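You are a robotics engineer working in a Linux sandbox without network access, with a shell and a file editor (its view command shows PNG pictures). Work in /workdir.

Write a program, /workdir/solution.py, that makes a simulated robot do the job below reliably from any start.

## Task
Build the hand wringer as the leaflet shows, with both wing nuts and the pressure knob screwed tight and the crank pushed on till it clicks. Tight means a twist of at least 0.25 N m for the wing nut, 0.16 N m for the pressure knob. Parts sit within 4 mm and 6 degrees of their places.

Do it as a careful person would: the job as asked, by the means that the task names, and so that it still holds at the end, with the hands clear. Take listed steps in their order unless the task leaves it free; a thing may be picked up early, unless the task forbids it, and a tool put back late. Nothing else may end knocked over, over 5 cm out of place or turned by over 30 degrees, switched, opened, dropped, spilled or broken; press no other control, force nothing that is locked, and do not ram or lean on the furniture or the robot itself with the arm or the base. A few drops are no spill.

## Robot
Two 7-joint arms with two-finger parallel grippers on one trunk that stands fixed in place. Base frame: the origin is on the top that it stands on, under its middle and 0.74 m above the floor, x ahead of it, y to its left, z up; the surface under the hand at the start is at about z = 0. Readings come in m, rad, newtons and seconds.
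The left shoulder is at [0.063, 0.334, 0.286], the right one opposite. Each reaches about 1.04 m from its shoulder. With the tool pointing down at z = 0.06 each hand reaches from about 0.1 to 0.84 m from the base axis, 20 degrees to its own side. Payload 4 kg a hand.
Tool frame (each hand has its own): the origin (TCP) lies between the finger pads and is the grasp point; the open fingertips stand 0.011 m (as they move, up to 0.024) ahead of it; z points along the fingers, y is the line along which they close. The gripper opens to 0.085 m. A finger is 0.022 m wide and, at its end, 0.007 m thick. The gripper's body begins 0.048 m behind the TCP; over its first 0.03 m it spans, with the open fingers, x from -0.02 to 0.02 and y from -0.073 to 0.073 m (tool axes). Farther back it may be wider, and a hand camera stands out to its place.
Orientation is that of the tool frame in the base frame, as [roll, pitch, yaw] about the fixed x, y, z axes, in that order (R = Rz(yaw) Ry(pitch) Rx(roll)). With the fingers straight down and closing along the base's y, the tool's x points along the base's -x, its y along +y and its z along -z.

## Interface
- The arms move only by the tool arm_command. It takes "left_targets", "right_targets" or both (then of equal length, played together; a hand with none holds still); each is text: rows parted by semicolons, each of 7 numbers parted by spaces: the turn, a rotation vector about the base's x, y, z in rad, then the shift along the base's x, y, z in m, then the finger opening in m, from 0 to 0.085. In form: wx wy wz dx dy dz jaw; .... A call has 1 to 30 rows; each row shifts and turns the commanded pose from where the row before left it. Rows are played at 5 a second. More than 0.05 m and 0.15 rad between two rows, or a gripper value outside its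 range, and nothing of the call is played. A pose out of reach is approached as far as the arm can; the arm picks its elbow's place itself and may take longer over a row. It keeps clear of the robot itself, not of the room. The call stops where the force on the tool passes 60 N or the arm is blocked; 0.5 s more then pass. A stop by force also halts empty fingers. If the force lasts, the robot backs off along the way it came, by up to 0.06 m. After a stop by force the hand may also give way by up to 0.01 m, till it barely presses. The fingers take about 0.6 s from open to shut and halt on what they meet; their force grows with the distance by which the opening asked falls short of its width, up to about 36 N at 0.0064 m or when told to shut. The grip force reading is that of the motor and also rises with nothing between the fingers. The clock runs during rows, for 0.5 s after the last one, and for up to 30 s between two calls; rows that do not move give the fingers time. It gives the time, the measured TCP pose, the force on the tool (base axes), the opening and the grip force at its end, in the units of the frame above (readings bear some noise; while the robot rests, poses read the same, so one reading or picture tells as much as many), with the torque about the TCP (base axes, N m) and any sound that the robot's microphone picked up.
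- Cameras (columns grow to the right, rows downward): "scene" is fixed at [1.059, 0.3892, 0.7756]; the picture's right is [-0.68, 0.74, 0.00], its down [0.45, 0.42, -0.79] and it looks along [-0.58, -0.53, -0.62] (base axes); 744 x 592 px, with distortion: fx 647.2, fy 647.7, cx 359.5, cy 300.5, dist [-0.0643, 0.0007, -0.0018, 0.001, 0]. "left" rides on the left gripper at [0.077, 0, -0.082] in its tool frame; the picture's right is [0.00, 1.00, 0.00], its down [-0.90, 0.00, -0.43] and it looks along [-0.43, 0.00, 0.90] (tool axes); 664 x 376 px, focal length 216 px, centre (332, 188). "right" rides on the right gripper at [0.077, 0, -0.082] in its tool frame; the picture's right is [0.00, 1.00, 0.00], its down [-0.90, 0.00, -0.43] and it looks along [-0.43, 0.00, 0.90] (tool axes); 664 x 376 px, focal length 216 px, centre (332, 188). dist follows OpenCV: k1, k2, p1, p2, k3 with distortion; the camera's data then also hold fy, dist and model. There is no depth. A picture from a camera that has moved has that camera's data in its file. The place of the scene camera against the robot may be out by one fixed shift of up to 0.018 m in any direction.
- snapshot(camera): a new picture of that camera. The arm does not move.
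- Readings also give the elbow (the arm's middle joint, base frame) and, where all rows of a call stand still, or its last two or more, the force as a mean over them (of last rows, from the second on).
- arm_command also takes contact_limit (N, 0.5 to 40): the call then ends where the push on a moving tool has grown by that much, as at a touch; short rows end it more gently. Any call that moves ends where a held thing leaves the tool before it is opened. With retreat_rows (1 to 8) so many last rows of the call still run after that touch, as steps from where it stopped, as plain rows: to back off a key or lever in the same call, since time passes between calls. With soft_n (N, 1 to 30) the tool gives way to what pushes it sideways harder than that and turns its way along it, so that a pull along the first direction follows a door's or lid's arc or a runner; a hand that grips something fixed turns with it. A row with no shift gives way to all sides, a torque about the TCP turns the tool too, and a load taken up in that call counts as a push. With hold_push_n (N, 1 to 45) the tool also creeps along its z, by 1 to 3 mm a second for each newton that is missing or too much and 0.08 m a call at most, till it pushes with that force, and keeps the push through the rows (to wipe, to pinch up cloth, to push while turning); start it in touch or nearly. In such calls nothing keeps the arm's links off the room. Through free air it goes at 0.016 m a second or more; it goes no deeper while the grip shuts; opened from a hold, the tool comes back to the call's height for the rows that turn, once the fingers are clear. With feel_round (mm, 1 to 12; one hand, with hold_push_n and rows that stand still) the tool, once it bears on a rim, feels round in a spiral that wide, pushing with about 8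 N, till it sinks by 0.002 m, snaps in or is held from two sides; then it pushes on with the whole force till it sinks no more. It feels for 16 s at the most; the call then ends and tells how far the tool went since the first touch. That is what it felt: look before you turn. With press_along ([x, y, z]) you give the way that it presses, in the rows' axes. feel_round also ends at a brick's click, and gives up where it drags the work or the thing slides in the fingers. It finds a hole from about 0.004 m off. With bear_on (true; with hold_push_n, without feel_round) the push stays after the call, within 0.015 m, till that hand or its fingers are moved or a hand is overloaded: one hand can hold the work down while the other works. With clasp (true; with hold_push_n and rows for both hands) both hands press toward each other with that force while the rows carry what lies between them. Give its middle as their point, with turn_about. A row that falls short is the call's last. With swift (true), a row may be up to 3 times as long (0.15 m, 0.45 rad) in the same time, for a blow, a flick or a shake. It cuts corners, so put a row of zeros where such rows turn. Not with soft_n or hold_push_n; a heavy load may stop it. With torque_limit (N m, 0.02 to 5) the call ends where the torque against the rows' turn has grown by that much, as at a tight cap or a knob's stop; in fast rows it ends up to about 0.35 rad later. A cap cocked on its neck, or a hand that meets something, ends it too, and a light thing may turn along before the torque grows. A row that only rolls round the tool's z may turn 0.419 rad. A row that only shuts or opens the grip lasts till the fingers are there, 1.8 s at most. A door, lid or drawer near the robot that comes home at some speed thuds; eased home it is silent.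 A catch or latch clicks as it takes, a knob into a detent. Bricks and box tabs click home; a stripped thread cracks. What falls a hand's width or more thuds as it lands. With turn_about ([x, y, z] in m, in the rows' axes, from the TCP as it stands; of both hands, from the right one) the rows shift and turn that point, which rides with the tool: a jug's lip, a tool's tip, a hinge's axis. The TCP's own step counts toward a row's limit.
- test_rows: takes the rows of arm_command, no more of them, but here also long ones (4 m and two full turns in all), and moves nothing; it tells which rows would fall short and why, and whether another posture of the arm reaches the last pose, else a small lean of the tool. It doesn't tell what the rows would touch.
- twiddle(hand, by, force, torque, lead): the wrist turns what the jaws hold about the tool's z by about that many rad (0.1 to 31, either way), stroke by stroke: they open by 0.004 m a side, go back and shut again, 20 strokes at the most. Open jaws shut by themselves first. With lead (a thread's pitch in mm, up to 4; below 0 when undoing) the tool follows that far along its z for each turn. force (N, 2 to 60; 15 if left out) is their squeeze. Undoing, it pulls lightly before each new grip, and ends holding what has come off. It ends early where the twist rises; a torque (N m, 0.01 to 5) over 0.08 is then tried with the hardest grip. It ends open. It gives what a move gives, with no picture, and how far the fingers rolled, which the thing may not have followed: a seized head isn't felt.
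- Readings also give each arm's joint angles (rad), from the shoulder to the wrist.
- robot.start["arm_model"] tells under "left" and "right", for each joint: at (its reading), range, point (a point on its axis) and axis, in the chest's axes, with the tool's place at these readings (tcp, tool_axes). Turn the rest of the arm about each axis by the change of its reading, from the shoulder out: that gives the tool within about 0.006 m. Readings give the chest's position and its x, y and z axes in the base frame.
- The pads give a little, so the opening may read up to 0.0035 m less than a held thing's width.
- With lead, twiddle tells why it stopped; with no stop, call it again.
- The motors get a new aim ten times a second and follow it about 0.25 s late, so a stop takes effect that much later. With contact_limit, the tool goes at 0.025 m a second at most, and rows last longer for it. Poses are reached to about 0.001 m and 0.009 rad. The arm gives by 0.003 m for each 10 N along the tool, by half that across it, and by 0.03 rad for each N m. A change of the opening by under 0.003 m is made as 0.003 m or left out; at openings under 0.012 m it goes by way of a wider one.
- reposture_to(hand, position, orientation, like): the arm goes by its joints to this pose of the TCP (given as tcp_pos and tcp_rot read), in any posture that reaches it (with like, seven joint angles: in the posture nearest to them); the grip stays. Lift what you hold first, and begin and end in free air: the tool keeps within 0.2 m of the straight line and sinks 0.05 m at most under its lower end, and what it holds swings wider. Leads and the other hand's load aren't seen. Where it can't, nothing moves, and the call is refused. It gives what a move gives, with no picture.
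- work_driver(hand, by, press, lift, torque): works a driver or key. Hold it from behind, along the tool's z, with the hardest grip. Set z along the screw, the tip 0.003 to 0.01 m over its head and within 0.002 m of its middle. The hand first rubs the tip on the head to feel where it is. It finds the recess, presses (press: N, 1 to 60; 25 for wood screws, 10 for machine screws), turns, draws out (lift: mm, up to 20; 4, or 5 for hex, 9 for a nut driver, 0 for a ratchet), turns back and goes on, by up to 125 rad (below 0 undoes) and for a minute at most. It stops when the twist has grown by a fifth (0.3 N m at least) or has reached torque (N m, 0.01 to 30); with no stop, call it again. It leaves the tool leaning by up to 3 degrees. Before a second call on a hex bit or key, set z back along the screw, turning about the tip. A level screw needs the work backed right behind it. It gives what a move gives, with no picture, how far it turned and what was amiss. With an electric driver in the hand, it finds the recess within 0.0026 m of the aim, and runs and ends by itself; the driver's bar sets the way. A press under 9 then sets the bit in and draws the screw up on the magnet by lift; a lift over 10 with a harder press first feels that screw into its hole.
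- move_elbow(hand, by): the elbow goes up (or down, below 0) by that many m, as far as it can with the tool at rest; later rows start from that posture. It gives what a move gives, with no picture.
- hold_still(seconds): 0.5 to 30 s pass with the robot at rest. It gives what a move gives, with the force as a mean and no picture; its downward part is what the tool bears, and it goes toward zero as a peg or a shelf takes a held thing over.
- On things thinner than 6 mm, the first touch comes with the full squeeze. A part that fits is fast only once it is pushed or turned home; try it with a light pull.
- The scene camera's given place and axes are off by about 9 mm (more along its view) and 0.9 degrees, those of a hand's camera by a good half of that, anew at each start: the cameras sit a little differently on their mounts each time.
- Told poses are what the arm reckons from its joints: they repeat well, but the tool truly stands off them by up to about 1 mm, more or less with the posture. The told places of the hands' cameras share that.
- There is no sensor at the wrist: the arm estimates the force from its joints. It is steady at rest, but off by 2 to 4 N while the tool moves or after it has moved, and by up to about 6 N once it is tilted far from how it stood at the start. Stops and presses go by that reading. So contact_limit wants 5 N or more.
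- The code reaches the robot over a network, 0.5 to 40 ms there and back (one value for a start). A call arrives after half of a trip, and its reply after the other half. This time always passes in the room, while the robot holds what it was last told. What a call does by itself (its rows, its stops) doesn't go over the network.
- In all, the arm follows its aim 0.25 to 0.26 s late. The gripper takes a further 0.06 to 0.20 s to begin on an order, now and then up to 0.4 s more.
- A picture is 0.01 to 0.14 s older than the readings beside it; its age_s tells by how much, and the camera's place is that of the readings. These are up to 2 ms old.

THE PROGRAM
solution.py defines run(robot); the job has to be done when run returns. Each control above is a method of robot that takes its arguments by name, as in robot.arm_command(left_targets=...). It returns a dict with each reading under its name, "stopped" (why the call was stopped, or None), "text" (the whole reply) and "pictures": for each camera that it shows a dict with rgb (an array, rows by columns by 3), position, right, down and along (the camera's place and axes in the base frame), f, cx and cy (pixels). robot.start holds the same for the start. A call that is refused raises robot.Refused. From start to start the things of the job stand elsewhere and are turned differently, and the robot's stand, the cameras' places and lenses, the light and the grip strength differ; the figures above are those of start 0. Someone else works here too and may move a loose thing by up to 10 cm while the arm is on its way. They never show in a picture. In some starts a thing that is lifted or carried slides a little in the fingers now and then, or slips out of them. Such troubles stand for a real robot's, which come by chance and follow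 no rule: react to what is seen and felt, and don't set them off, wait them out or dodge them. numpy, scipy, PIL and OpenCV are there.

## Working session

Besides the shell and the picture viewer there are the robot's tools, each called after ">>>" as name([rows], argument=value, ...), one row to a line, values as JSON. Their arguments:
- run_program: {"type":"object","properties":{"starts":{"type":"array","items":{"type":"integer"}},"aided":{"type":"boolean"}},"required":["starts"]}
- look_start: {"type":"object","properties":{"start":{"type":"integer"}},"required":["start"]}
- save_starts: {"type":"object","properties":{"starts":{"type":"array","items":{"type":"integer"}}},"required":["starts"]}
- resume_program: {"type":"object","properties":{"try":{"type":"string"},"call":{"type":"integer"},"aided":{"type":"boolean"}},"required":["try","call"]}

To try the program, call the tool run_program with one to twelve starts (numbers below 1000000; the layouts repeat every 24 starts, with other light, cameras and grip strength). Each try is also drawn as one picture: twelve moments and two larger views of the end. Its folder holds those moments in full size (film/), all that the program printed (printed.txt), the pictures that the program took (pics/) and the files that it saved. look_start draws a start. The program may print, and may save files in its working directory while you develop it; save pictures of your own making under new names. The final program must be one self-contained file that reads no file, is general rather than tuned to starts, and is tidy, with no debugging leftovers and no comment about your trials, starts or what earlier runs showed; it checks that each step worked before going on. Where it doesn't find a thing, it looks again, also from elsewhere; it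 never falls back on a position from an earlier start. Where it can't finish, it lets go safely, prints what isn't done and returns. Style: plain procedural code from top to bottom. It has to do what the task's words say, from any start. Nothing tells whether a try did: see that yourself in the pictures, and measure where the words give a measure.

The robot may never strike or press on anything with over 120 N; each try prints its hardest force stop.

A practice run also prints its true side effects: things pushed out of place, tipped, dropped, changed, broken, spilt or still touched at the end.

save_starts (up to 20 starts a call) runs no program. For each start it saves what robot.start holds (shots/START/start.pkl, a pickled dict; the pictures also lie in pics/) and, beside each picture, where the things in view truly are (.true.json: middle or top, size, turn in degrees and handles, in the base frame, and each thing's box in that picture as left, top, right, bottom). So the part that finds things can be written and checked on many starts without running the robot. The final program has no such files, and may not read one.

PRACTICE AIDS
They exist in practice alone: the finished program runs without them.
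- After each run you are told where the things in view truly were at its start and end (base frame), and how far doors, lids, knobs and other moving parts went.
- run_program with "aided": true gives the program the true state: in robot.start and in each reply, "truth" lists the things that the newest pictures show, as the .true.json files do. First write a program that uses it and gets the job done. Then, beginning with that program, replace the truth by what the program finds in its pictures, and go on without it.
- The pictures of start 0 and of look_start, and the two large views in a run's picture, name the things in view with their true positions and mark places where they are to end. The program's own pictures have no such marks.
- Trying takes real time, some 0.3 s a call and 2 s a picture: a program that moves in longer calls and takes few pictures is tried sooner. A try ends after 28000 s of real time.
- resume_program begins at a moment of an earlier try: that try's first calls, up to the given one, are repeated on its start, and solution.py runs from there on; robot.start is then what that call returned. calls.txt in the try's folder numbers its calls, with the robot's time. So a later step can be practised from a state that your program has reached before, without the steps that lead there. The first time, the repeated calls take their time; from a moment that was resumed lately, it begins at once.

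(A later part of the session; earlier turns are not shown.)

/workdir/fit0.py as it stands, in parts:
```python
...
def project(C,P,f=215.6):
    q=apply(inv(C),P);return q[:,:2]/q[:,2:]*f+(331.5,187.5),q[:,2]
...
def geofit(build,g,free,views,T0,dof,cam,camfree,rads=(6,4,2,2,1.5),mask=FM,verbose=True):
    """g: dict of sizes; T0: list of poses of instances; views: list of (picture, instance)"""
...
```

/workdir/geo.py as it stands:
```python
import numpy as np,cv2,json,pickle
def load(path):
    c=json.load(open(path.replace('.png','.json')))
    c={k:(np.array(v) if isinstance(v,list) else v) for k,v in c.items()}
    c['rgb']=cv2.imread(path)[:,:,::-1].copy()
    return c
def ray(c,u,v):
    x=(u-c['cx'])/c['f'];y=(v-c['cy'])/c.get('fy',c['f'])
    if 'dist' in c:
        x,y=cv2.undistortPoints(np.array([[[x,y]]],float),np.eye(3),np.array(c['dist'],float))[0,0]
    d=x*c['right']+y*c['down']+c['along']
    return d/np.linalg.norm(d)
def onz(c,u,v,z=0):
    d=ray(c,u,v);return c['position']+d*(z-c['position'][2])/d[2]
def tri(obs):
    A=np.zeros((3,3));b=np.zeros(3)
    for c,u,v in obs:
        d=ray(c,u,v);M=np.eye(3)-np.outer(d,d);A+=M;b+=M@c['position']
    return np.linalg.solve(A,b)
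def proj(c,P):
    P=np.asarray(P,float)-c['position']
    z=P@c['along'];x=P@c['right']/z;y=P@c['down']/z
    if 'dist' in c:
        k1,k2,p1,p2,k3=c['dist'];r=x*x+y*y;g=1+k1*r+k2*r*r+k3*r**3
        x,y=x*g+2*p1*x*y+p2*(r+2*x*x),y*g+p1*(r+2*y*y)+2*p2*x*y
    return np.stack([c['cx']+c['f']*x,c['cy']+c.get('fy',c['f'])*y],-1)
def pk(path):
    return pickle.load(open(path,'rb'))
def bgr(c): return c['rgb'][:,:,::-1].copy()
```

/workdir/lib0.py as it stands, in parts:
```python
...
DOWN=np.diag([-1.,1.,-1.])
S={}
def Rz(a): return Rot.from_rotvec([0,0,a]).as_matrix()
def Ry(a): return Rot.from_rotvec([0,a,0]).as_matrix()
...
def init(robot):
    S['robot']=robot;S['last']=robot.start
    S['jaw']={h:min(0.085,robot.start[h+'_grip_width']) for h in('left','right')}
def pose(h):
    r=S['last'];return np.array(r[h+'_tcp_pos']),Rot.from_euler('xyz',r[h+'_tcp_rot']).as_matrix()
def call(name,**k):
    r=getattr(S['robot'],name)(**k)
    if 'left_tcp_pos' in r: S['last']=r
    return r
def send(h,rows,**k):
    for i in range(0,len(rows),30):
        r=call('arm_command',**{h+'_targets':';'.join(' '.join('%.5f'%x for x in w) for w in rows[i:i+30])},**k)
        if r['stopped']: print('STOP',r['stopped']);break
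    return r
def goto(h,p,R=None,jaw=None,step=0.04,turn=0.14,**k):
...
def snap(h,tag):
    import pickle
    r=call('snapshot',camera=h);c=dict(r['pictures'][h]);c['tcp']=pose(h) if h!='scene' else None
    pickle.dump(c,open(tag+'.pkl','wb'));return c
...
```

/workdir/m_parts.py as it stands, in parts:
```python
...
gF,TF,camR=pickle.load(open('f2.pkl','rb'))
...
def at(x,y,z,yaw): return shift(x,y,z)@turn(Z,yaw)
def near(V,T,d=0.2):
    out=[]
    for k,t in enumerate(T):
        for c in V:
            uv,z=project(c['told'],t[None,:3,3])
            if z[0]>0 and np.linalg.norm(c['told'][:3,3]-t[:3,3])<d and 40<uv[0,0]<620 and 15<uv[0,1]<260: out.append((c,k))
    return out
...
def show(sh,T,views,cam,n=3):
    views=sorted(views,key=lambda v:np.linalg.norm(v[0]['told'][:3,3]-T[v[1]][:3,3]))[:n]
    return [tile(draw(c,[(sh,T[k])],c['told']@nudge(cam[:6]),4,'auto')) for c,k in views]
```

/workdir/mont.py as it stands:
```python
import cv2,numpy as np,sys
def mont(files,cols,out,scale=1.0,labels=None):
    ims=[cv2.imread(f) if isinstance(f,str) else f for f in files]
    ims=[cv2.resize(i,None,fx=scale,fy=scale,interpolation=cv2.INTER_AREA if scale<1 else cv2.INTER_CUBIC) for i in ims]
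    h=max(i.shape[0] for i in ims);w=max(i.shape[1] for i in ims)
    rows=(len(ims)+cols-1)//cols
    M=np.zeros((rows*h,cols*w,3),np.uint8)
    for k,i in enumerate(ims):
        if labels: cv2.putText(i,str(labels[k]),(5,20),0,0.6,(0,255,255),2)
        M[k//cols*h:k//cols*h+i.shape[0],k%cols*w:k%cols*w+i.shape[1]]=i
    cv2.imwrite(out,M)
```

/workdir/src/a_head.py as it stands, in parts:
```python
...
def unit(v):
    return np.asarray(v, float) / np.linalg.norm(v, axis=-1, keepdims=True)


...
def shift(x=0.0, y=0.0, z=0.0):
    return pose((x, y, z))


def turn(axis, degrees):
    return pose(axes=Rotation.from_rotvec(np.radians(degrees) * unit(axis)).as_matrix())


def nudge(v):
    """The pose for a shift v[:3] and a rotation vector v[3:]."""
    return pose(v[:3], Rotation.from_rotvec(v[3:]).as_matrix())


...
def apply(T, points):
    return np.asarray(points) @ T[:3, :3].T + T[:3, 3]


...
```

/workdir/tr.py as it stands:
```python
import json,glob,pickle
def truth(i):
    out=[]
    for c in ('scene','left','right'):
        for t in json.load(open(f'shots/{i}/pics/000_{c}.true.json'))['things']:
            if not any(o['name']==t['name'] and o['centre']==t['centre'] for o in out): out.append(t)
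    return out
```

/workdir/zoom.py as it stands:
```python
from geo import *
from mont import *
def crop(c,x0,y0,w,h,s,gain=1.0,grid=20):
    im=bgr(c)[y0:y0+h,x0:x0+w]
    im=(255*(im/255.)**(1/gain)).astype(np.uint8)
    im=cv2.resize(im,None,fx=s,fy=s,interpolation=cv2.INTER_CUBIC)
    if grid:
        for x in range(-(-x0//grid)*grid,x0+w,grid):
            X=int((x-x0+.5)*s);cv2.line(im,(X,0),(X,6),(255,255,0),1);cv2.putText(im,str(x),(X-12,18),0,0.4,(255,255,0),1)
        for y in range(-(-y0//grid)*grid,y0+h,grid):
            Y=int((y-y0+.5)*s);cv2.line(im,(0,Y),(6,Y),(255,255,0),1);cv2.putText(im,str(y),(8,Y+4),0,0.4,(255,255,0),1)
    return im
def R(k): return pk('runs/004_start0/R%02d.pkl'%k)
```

View /workdir/v/a.png

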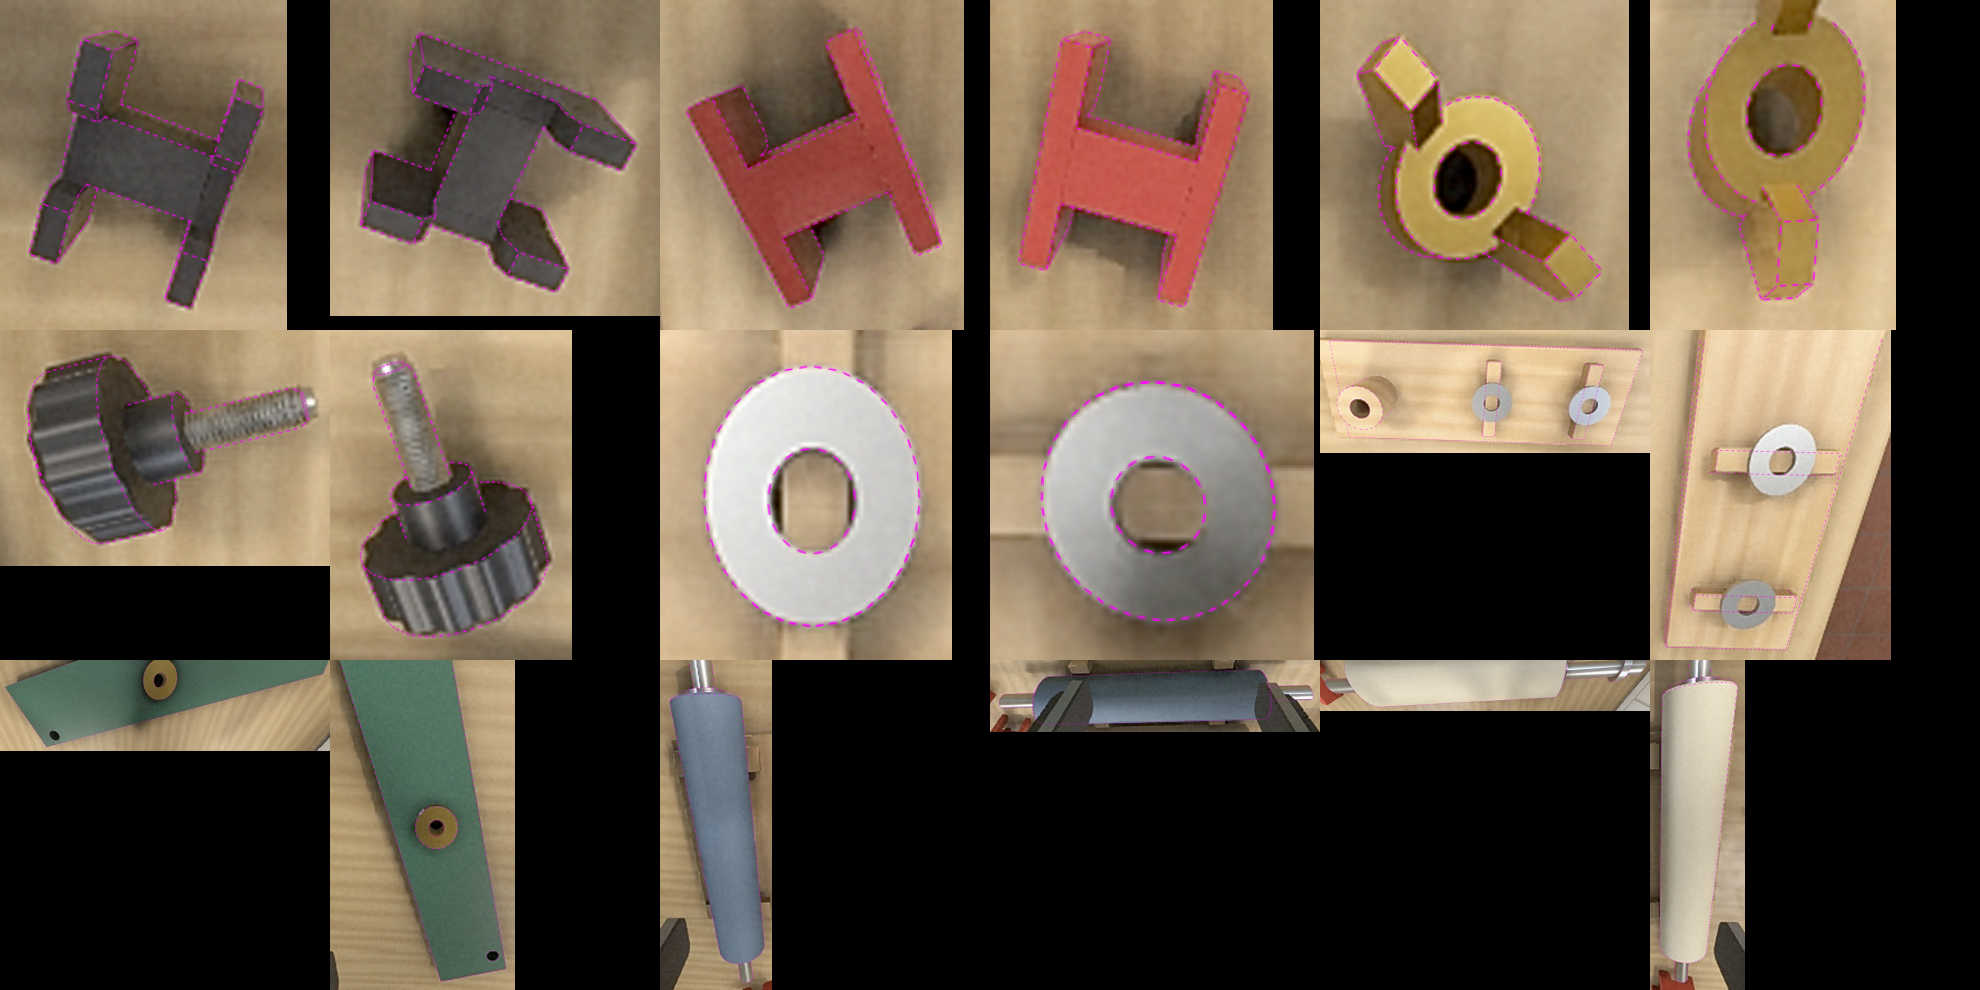

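```bash
cd /workdir; cat > e3.py <<'E'
import pickle
LOG=open('log.txt','w')
def print(*a): LOG.write(' '.join(str(x) for x in a)+'\n');LOG.flush()
def rep(h,p,R,like=None):
    k=dict(like=list(like)) if like is not None else {}
    t=S['last']['clock']
    r=call('reposture_to',hand=h,position=list(map(float,p)),orientation=list(map(float,Rot.from_matrix(R).as_euler('xyz'))),**k)
    p1,R1=pose(h)
    print('rep',h,np.array(p),'err',(p1-p)*1000,'%.3f'%Rot.from_matrix(R1@R.T).magnitude(),'q',np.array(r[h+'_joint angles']),'dt %.1f'%(r['clock']-t),r['stopped'])
    return r
def run(robot):
    init(robot)
    h='right'
    r=rep(h,[0.45,-0.3,0.3],DOWN,[0.1,0.2,0,1.5,0,1.4,-3.0]);print(r['text'])
    p0,R0=pose(h);c0=snap(h,'x')['position']
    acc=np.zeros(3)
    for d in [(0,0,0)]*2+[(0.0003,0,0)]*4+[(0.03,0,0),(-0.03,0,0),(0,0.03,0),(0,-0.03,0),(0,0,-0.03),(0,0,0.03)]*2+[(0,0,0)]*2:
        r=send(h,[[0,0,0,*d,0.085]]);acc+=d
        print(d,(pose(h)[0]-p0-acc)*1000,(snap(h,'x')['position']-c0-acc)*1000,Rot.from_matrix(pose(h)[1]@R0.T).as_rotvec(),r['right_wrist_force'],r['clock'])
    call('hold_still',seconds=1);print('still',(pose(h)[0]-p0-acc)*1000,(snap(h,'x')['position']-c0-acc)*1000)
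    print(robot.test_rows(right_targets='0 0 0 0.5 0 0 0.085'))
    print(robot.test_rows(right_targets='0 0 1 0.05 0 0 0.085'))
    rep(h,[0.45,-0.12,0.27],Rz(np.pi/2)@DOWN,[0.5,0.2,0,1.5,0,1.4,-1.9])
    RL=Rz(-np.pi/2)@Ry(-np.radians(90+25))@DOWN
    RL=Rz(-np.pi/2)@Ry(-np.radians(75))@DOWN
    r=rep('left',[0.45,0.03,0.28],RL)
    k=0
    for psi in(90,180,270,135):
        rep(h,[0.45,-0.12,0.27],Rz(np.radians(psi))@DOWN,[0.5,0.2,0,1.5,0,1.4,np.radians(psi)-3.6])
        for j in ((0.085,0.06,0.04,0.02,0.0) if psi==90 else (0.0,0.085) if psi==180 else (0.085,)):
            S['jaw'][h]=j;r=send(h,[[0,0,0,0,0,0,j]]);print(j,r['right_grip_width'],r['right_gripper_force'],r['clock'],pose(h)[0])
            c=snap('left','H%02d'%k);c['other']=pose(h);c['jaw']=r['right_grip_width'];pickle.dump(c,open('H%02d.pkl'%k,'wb'))
            c=snap('right','J%02d'%k);c['jaw']=r['right_grip_width'];pickle.dump(c,open('J%02d.pkl'%k,'wb'));k+=1
    c=call('snapshot',camera='scene')
    rep(h,[0.40,-0.6,0.3],Rz(np.pi/2)@DOWN,[-0.6,0.2,0,1.5,0,1.4,-0.9])
    k=0
    for p,psi in(((0.33,-0.15,0.23),0),((0.33,-0.2,0.23),270),((0.28,-0.17,0.23),180),((0.33,-0.10,0.23),90),((0.36,-0.12,0.22),225)):
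        rep('left',p,Rz(np.radians(psi))@DOWN,[1.0,0.8,0,1.0,0,1.4,2.1-np.radians(psi)]);snap('left','L%02d'%k);k+=1
    rep('left',(0.4,0.3,0.3),DOWN,[0.1,0.3,0,1.5,0,1.4,2.9])
    rep(h,[0.18,-0.1,0.2],Rz(np.pi/2)@DOWN,[1.1,0.2,0,1.5,0,1.4,-2.6])
    for j in(0.085,0.04,0.0):
        goto(h,[0.22,-0.11,0.035],jaw=j);send(h,[[0,0,0,0,0,0,j]]);p0=pose(h)[0]
        r=send(h,[[0,0,0,0,0,-0.002,j]]*15,contact_limit=6);print(p0,pose(h)[0],r['right_wrist_force'],r['stopped'],r['clock'])
        r=call('hold_still',seconds=0.5);print(pose(h)[0],r['right_wrist_force'])
        p0=pose(h)[0];r=send(h,[[0,0,0,0,0,0.01,j]]);print('up 10',(pose(h)[0]-p0)*1000,r['right_wrist_force'])
    goto(h,[0.22,-0.11,0.2])
E
cat lib0.py e3.py > solution.py
```

```text
(no output)
```

>>> run_program(starts=[0])

```text
start 0: the program ran to its end; ended at 140 s after 109 calls; force stops 0; side effects: none; picture: runs/005_start0/film.png
truly, at the start (base frame, m): drip pan middle [0.475, 0.198, 0.011], turned 157.0 degrees; lower bearing middle [0.453, -0.41, 0.013], turned 70.0 degrees; upper bearing middle [0.571, -0.595, 0.013], turned 24.0 degrees; lower bearing middle [0.369, -0.457, 0.013], turned -27.0 degrees; upper bearing middle [0.548, -0.53, 0.013], turned 165.0 degrees; lower roller middle [0.364, -0.537, 0.026], turned 93.0 degrees; upper roller middle [0.386, -0.616, 0.026], turned 93.0 degrees; leaf spring middle [0.372, 0.064, 0.01], turned 178.0 degrees; top bar middle [0.356, -0.77, 0.01], turned 15.0 degrees; wringer washer middle [0.559, -0.277, 0.017], turned 89.0 degrees; wringer washer middle [0.56, -0.223, 0.017], turned 89.0 degrees; feed board middle [0.312, -0.044, 0.006], turned -162.0 degrees; wing nut middle [0.497, -0.148, 0.011],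 turned 93.0 degrees; wing nut middle [0.49, -0.345, 0.011], turned 140.0 degrees; pressure knob middle [0.47, -0.253, 0.017], turned 14.0 degrees; wringer crank middle [0.56, 0.022, 0.012], turned 163.0 degrees
truly, at the end (base frame, m): drip pan middle [0.475, 0.198, 0.011], turned 157.0 degrees; lower bearing middle [0.453, -0.41, 0.013], turned 70.0 degrees; upper bearing middle [0.571, -0.595, 0.013], turned 24.0 degrees; lower bearing middle [0.369, -0.457, 0.013], turned -27.0 degrees; upper bearing middle [0.548, -0.53, 0.013], turned 165.0 degrees; lower roller middle [0.364, -0.537, 0.026], turned 93.0 degrees; upper roller middle [0.386, -0.616, 0.026], turned 93.0 degrees; leaf spring middle [0.372, 0.064, 0.01], turned 178.0 degrees; top bar middle [0.356, -0.77, 0.01], turned 15.0 degrees; wringer washer middle [0.559, -0.277, 0.017], turned 89.0 degrees; wringer washer middle [0.56, -0.223, 0.017], turned 89.0 degrees; feed board middle [0.312, -0.044, 0.006], turned -162.0 degrees; wing nut middle [0.497, -0.148, 0.011], turned 93.0 degrees; wing nut middle [0.49, -0.345, 0.011], turned 140.0 degrees; pressure knob middle [0.47, -0.253, 0.017], turned 14.0 degrees; wringer crank middle [0.56, 0.022, 0.012], turned 163.0 degrees
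```

```bash
cd /workdir; cat runs/*5_start0/log.txt | grep -v '^left_\|^right_\|^chest' | cut -c1-420
```

```text
rep right [ 0.45 -0.3   0.3 ] err [ 0.2  0.5 -0.2] 0.002 q [ 0.565  0.23   0.618  1.656 -0.136  1.299 -3.063] dt 2.2 None
clock: 2.2
(0, 0, 0) [-0.2 -0.5  0. ] [-0.1 -0.7  0. ] [ 0.001 -0.002  0.   ] [1.8, -0.1, -0.3] 2.9
(0, 0, 0) [-0.2 -0.5  0. ] [-0.1 -0.7  0. ] [ 0.001 -0.002  0.   ] [1.8, -0.1, -0.3] 3.6
(0.0003, 0, 0) [-0.5 -0.5 -0.1] [-0.4 -0.7 -0.1] [ 0.001 -0.002  0.   ] [1.8, -0.1, -0.3] 4.3
(0.0003, 0, 0) [-0.8 -0.5  0. ] [-0.7 -0.7 -0.1] [ 0.001 -0.002  0.   ] [1.8, -0.1, -0.3] 5.0
(0.0003, 0, 0) [-0.4 -0.4  0.1] [ 0.2 -0.7 -0.1] [ 0.001   0.     -0.0022] [0.0, 0.0, 0.3] 5.7
(0.0003, 0, 0) [-0.9 -0.1  0.3] [-0.4 -0.5  0.1] [ 0.001 -0.002  0.   ] [0.4, -0.1, 0.2] 6.5
(0.03, 0, 0) [ 0.2 -0.8  0.3] [ 0.4 -1.1  0.6] [ 0.001  0.002 -0.   ] [-0.1, -0.4, 0.9] 7.2
(-0.03, 0, 0) [-0.4 -0.5 -0.1] [-0.4 -0.8 -0.1] [ 0.001 -0.004  0.   ] [0.9, -0.9, 0.2] 7.9
(0, 0.03, 0) [-0.2 -0.   0.9] [ 0.  -0.2  1. ] [ 0.    -0.002  0.   ] [0.9, -0.9, -1.4] 8.6
(0, -0.03, 0) [-0.8 -0.5  0.1] [-0.6 -0.8  0.2] [ 0.0032 -0.002   0.    ] [1.4, 0.3, 0.6] 9.3
(0, 0, -0.03) [ 0.2 -0.7  0.1] [ 0.2 -1.   0. ] [ 0.001 -0.002  0.   ] [0.2, 0.3, -0.4] 10.0
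(0, 0, 0.03) [-0.6 -0.5  0.2] [-0.4 -0.7  0.1] [ 0.001 -0.002  0.   ] [-0.1, -0.5, -1.3] 10.8
(0.03, 0, 0) [ 0.1 -1.  -0.3] [ 0.3 -1.2  0. ] [-0.     0.002  0.   ] [0.5, 0.1, 0.4] 11.5
(-0.03, 0, 0) [-0.2 -0.8 -0.5] [-0.5 -1.1 -0.5] [ 0.001 -0.004  0.   ] [0.9, 0.5, 0.5] 12.2
(0, 0.03, 0) [-0.3 -0.1  0.4] [-0.3 -0.4  0.1] [ 0.    -0.002  0.   ] [-0.2, -0.4, -0.1] 12.9
(0, -0.03, 0) [-0.7 -0.9  0. ] [-0.6 -1.6 -0.1] [0.0032 0.     0.    ] [0.4, 0.8, 0.3] 13.6
(0, 0, -0.03) [-0.3 -1.   0.2] [-0.2 -1.2  0.2] [ 0.001 -0.002 -0.001] [2.1, 0.4, 0.0] 14.3
(0, 0, 0.03) [-0.4 -0.3  0.5] [-0.4 -0.7  0.1] [ 0.0022 -0.003   0.    ] [0.8, -0.4, -0.5] 15.0
(0, 0, 0) [-0.5 -0.8  0.4] [-0.3 -1.1  0.2] [ 0.0022 -0.002   0.    ] [0.8, -0.5, -0.4] 15.7
(0, 0, 0) [-0.6 -0.8  0.3] [-0.4 -1.1  0.2] [ 0.0022 -0.002   0.    ] [0.9, -0.5, -0.4] 16.4
still [-0.6 -0.8  0.3] [-0.4 -1.1  0.2]
{'stopped': None, 'text': 'right hand would fall short: row 1 (row 1: joint 7 at its end (1 is at the shoulder); short by 0.236 m and 0.0 rad; no clear posture reaches the last pose from here)', 'right hand would fall short': 'row 1 (row 1: joint 7 at its end (1 is at the shoulder); short by 0.236 m and 0.0 rad; no clear posture reaches the last pose from here)', 'pictures': {}}
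{'stopped': None, 'text': 'every row is in reach', 'every row is in reach': '', 'pictures': {}}
rep right [ 0.45 -0.12  0.27] err [0.7 0.3 0.4] 0.005 q [ 0.531  0.354  0.056  1.543 -0.019  1.248 -2.04 ] dt 3.4 None
rep left [0.45 0.03 0.28] err [-0.2 -0.1  0.3] 0.004 q [-0.26   0.634 -0.365  2.028 -1.361  1.14  -0.557] dt 9.3 None
rep right [ 0.45 -0.12  0.27] err [0.6 0.1 0.2] 0.003 q [ 0.531  0.354  0.056  1.543 -0.021  1.248 -2.04 ] dt 0.7 None
0.085 0.0851 0.0 32.0 [ 0.4506 -0.1199  0.2703]
0.06 0.06 0.0 33.4 [ 0.4506 -0.1199  0.2703]
0.04 0.04 0.0 34.3 [ 0.4506 -0.1199  0.2703]
0.02 0.02 0.0 35.2 [ 0.4506 -0.1199  0.2703]
0.0 0.0 26.9 36.1 [ 0.4506 -0.1199  0.2703]
rep right [ 0.45 -0.12  0.27] err [ 0.2 -0.1 -0.1] 0.004 q [ 0.492  0.354  0.003  1.545 -0.003  1.244 -0.49 ] dt 5.2 None
0.0 0.0 27.0 42.0 [ 0.4503 -0.1202  0.2701]
0.085 0.0851 0.0 43.5 [ 0.4503 -0.1202  0.27  ]
rep right [ 0.45 -0.12  0.27] err [ 0.2 -0.1 -0.4] 0.004 q [ 0.463  0.353 -0.04   1.548  0.016  1.239  1.063] dt 5.2 None
0.085 0.0851 0.1 49.4 [ 0.4501 -0.12    0.2696]
rep right [ 0.45 -0.12  0.27] err [ 0.2  0.  -0.2] 0.006 q [ 0.567  0.349  0.106  1.552 -0.037  1.239 -1.236] dt 7.4 None
0.085 0.0851 0.1 57.6 [ 0.4503 -0.1201  0.2697]
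rep right [ 0.4 -0.6  0.3] err [ 0.  -0.4 -0.1] 0.005 q [-0.627  0.314  0.065  1.503 -0.019  1.33  -0.88 ] dt 3.7 None
rep left [ 0.33 -0.15  0.23] err [-0.5  0.2 -0.1] 0.006 q [ 0.939  0.649 -0.227  1.206  0.143  1.307  1.983] dt 8.1 None
rep left [ 0.33 -0.2   0.23] err [ 0.1  0.6 -0.2] 0.005 q [ 1.084  0.747 -0.028  1.004  0.019  1.395 -2.674] dt 14.1 None
rep left [ 0.28 -0.17  0.23] err [ 0.  -0.2  0. ] 0.003 q [ 1.056  0.632 -0.182  1.23   0.112  1.29  -1.237] dt 4.9 None
rep left [ 0.33 -0.1   0.23] err [0.3 0.1 0. ] 0.003 q [ 0.785  0.562 -0.372  1.388  0.208  1.229  0.398] dt 5.4 None
rep left [ 0.36 -0.12  0.22] err [0.1 0.2 0. ] 0.004 q [ 0.867  0.627 -0.204  1.276  0.124  1.251 -1.854] dt 7.2 None
rep left [0.4 0.3 0.3] err [-0.5 -0.1 -0.2] 0.005 q [-0.14   0.105 -0.248  1.778  0.026  1.258  3.026] dt 14.8 None
rep right [ 0.18 -0.1   0.2 ] err [ 0.   0.1 -0.3] 0.004 q [ 0.883  0.042 -0.211  2.206  0.012  0.895 -2.676] dt 5.7 None
goto right [ 0.22  -0.11   0.035] err [ 0.  -0.1  0.5] 0.004 q [ 0.881  0.517 -0.072  2.414  0.159  0.218 -2.674] F [1.0, -1.0, 1.1] t 123.0
STOP stopped in row 15 (right hand): the force on the tool changed by as much as was asked; the commanded pose now lies on the row's line, as far along as the tool got
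[ 0.2199 -0.1102  0.0356] [ 0.2199 -0.1097  0.0109] [0.9, 0.7, 2.0] stopped in row 15 (right hand): the force on the tool changed by as much as was asked; the commanded pose now lies on the row's line, as far along as the tool got 127.3
[ 0.22   -0.1097  0.0109] [1.0, 0.7, 1.7]
up 10 [ 0.3 -0.3  9.9] [0.6, -0.2, -1.4]
goto right [ 0.22  -0.11   0.035] err [-0.1 -0.2  0.3] 0.002 q [ 0.894  0.517 -0.058  2.417  0.143  0.209 -2.656] F [1.1, 0.0, -0.7] t 130.2
STOP stopped in row 4 (right hand): the force on the tool changed by as much as was asked; the commanded pose now lies on the row's line, as far along as the tool got
[ 0.2199 -0.1103  0.0351] [ 0.2202 -0.1102  0.0334] [0.6, 1.1, 1.3] stopped in row 4 (right hand): the force on the tool changed by as much as was asked; the commanded pose now lies on the row's line, as far along as the tool got 132.1
[ 0.2204 -0.1101  0.0334] [0.7, 0.2, 1.0]
up 10 [-0.7 -0.6  9.8] [0.5, -1.2, -1.1]
goto right [ 0.22  -0.11   0.035] err [-0.4  0.3  0.4] 0.000 q [ 0.899  0.515 -0.054  2.417  0.134  0.209 -2.651] F [1.1, 0.4, 1.1] t 135.0
STOP stopped in row 3 (right hand): the force on the tool changed by as much as was asked; the commanded pose now lies on the row's line, as far along as the tool got
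[ 0.2196 -0.1097  0.0354] [ 0.2197 -0.1094  0.035 ] [1.8, 1.0, 0.7] stopped in row 3 (right hand): the force on the tool changed by as much as was asked; the commanded pose now lies on the row's line, as far along as the tool got 136.8
[ 0.2197 -0.1094  0.035 ] [1.7, 1.1, 0.6]
up 10 [ 0.  -0.3  9.8] [0.8, 0.3, -0.8]
goto right [ 0.22 -0.11  0.2 ] err [0.  0.4 0.6] 0.005 q [ 0.819  0.063 -0.127  2.18   0.012  0.894 -2.529] F [1.3, -0.2, -0.2] t 139.8
```

```bash
cd /workdir; python3 -c "
from zoom import *
P=lambda n:pk('runs/005_start0/%s.pkl'%n)
mont([crop(P('H%02d'%k),150,0,380,300,1.3,2.0,0)[::-1,::-1].copy() for k in (0,2,4,5,6,7,8)]+[crop(P('J%02d'%k),0,150,664,226,0.74,2.0,0) for k in (0,1,2,3,4)],4,'v/a.png')
"
```

```text
(no output)
```

View /workdir/v/a.png

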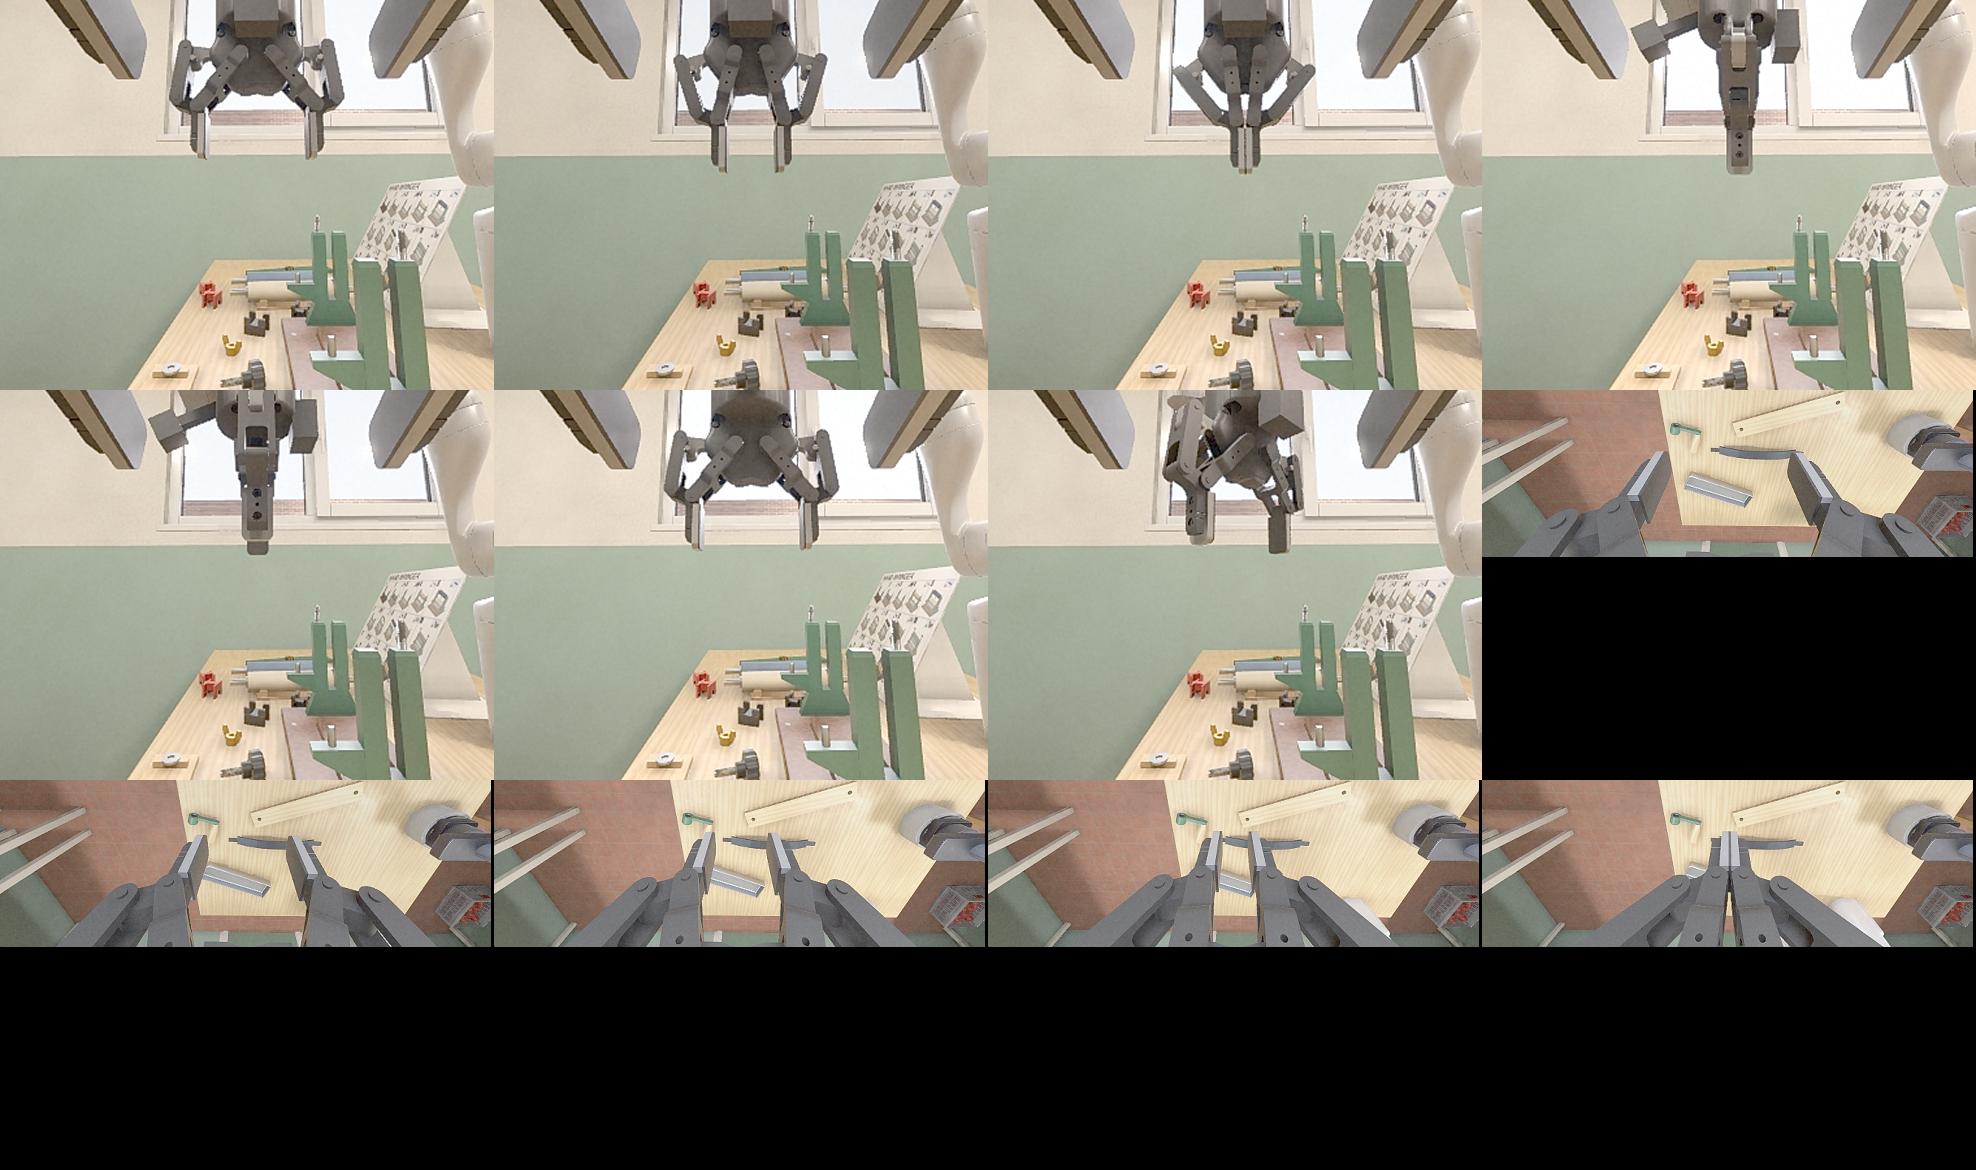

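```bash
cd /workdir; cat > f4.py <<'E'
exec(open('m_parts.py').read())
P=lambda n:ld('runs/005_start0/%s.pkl'%n)
L=[P('L%02d'%k) for k in range(5)]
g,T,camL=geofit(frame,gF,[],[(c,0) for c in L],TF,[0,1,5],[0]*6+[215.6],list(range(6)),rads=(10,8,6,4,3,2,1.5))
V=[R(k) for k in range(50,61)]+L
J=[('spring',spring,Gs,[at(.372,.064,0,88)],[0,1,5],.25),
('pan',pan,Gp,[at(.475,.198,0,67)],[0,1,5],.27),
('board',board,Gf,[at(.312,-.044,0,108)],[0,1,5],.3),
('crank',crank,Gc,[at(.56,.022,.012,163)@turn(Y,-90)@shift(0,-.028,0.026)],[0,1,2,3,4,5],.22)]
ims=[];out={}
for n,b,g,T,dof,d in J:
    print('==',n)
    if n=='crank':
        c=R(56);C=c['told']@nudge(camL[:6])
        def on(u,v,z):
            d=C[:3,:3]@[(u-331.5)/215.6,(v-187.5)/215.6,1];return C[:3,3]+d*(z-C[2,3])/d[2]
        a,h0,h1=on(403,161,.012),on(357,230,.010),on(265,211,.009)
        y=unit(h1-h0);z=unit(a-h0-y*((a-h0)@y));T=[pose(a,np.array([np.cross(y,z),y,z]).T)]
    views=near(V,T,d)
    g,T,_=geofit(b,g,[],views,T,dof,camL,[],rads=(6,5,4),verbose=False)
    g,T,_=geofit(b,g,list(g),views,T,dof,camL,[],rads=(5,4,3,3,2,2,1.5))
    ims+=show(b(g),T,views,camL,3);out[n]=(g,T)
print(T[0])
pickle.dump((out,camL),open('f4.pkl','wb'))
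for k,ax in((5,0),(0,1),(2,1),(4,1)):
    c=P('H%02d'%k);C=c['told']@nudge(camL[:6]);Tt=pose(*c['other'])
    u,v=np.meshgrid(np.arange(-110,110,2/3),np.arange(-160,40,2/3));Q=np.zeros((u.size,3));Q[:,ax]=u.ravel();Q[:,2]=v.ravel()
    uv=project(C,apply(Tt,Q*MM))[0].reshape(*u.shape,2).astype(np.float32)
    im=cv2.remap((255*(c['rgb'][:,:,::-1]/255.)**.5).astype(np.uint8),uv[...,0],uv[...,1],cv2.INTER_CUBIC)
    for a in range(-100,101,20):cv2.line(im,(int((a+110)*1.5),0),(int((a+110)*1.5),300),(255,255,0) if a else (0,0,255),1)
    for a in range(-160,41,20):cv2.line(im,(0,int((a+160)*1.5)),(330,int((a+160)*1.5)),(255,255,0) if a else (0,0,255),1)
    ims.append(im)
mont(ims,6,'v/a.png')
E
time python3 f4.py | grep -v '^xcam'
```

```text
median px 0.20832146816958869 4977 {}
cam [  0.0004  -0.002    0.0116   0.0015  -0.001    0.0032 215.6   ]
[ 0.3241 -0.291   0.0002] [ 0.      0.     -0.0142]
== spring
median px 0.2582051188479807 1358 {'l': 101.02, 's': 16.28, 'w': 12.06, 't': 3.81, 'tw': 5.72, 'L': 123.62}
cam [  0.0004  -0.002    0.0116   0.0015  -0.001    0.0032 215.6   ]
[0.3715 0.0632 0.    ] [ 0.      0.     87.5321]
== pan
median px 0.19155174706888117 769 {'w': 28.32, 'l': 99.59, 'w0': 27.79, 'l0': 99.93, 'r': 4.71, 'h': 21.53}
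cam [  0.0004  -0.002    0.0116   0.0015  -0.001    0.0032 215.6   ]
[0.4747 0.1968 0.    ] [ 0.      0.     66.6443]
== board
median px 0.12204440440518845 995 {'w': 21.83, 'l': 127.71, 'h': 10.49, 'hx': 0.05, 'hy': 111.95, 'hr': 5.01}
cam [  0.0004  -0.002    0.0116   0.0015  -0.001    0.0032 215.6   ]
[ 0.3113 -0.0447  0.    ] [  0.       0.     108.3446]
== crank
median px 0.18798446261635943 570 {'r': 12.54, 'l': 20.92, 'aw': 7.08, 'a0': 1.41, 'a1': 1.39, 'al': 58.11, 'R': 55.51, 'h0': 6.43, 'h1': 8.45, 'm1': 24.14, 'h2': 8.67, 'm2': 50.78, 'h3': 9.16, 'hl': 55.19, 'hr': 6.5}
cam [  0.0004  -0.002    0.0116   0.0015  -0.001    0.0032 215.6   ]
[ 0.5738 -0.0193  0.0122] [ 13.1511  85.5312 -12.1526]
[[ 0.0672  0.2795  0.9578  0.5738]
 [ 0.0017  0.9599 -0.2802 -0.0193]
 [-0.9977  0.0204  0.0641  0.0122]
 [ 0.      0.      0.      1.    ]]
real	0m4.873s
user	0m5.038s
sys	0m0.133s
```

View /workdir/v/a.png

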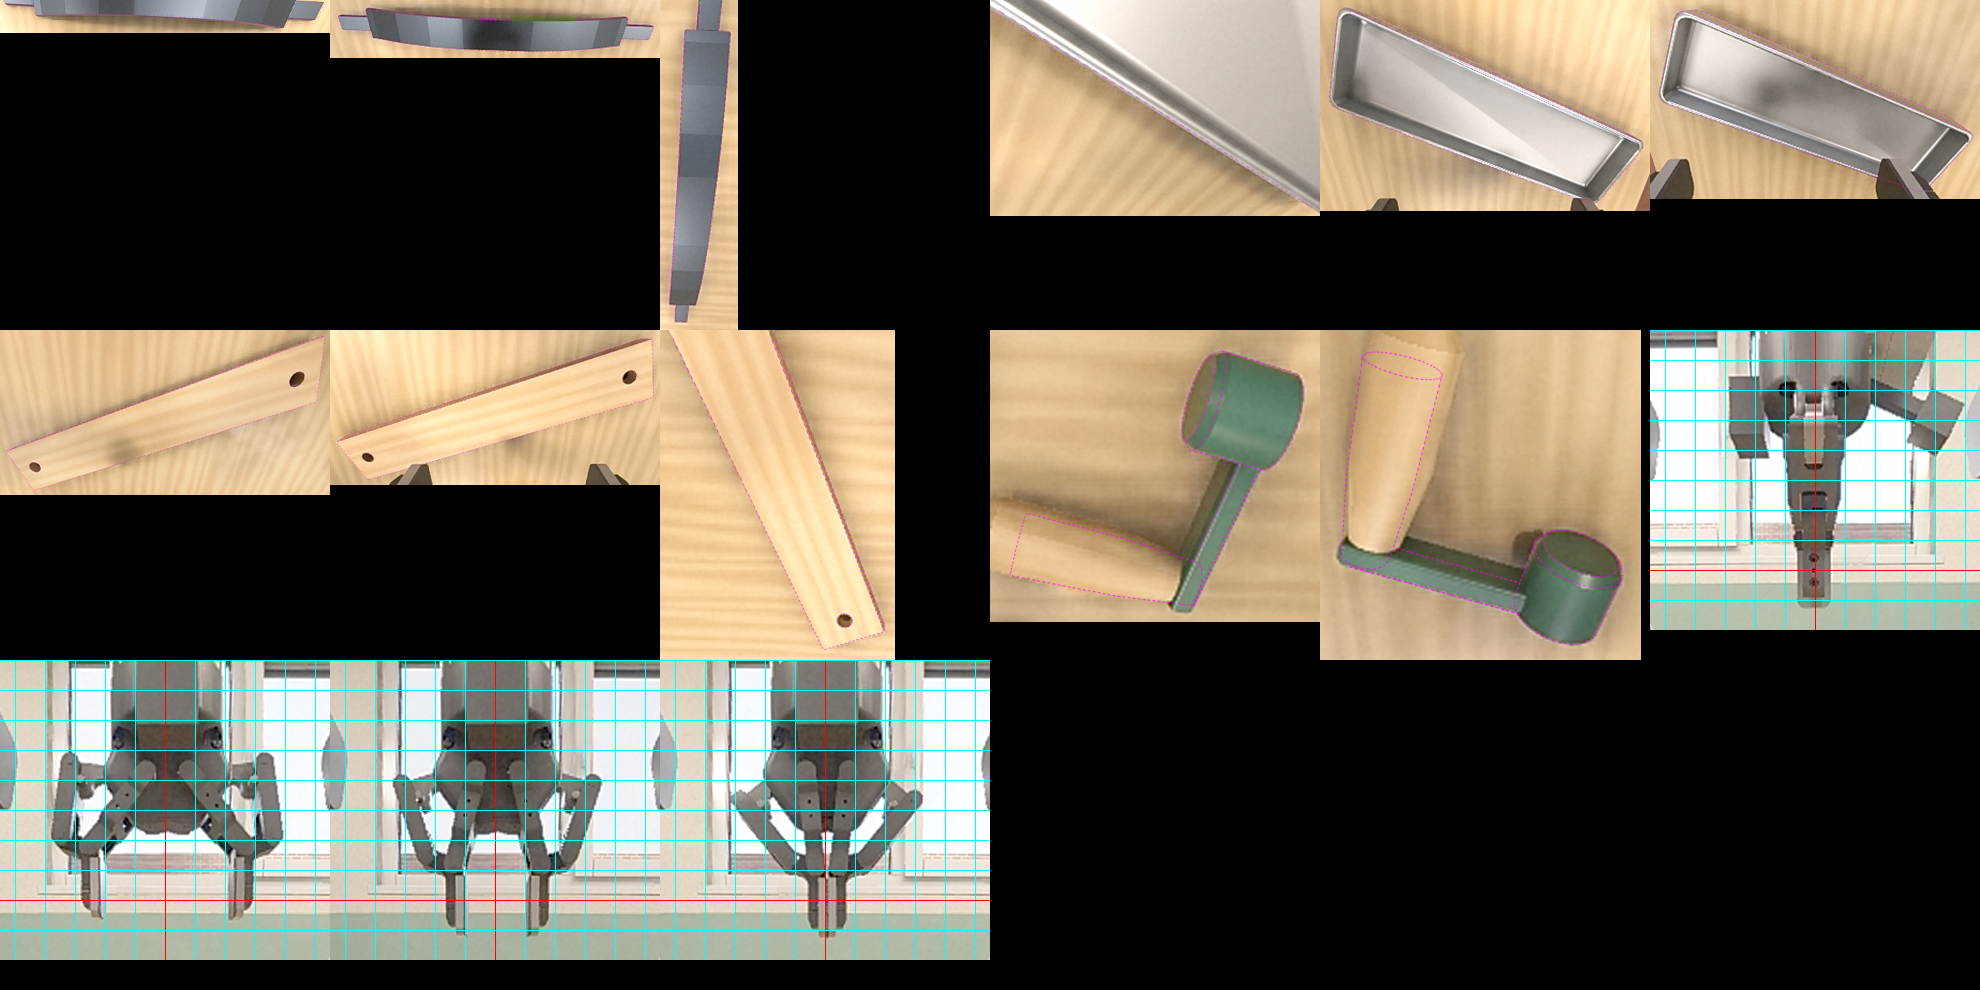

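```bash
cd /workdir
python3 -c "
from mont import *
mont([cv2.imread(f'shots/{i}/pics/000_{\"right\" if i%2 else \"left\"}.png')[:240] for i in range(24)],4,'v/a.png',0.75,list(range(24)))
"
```

```text
(no output)
```

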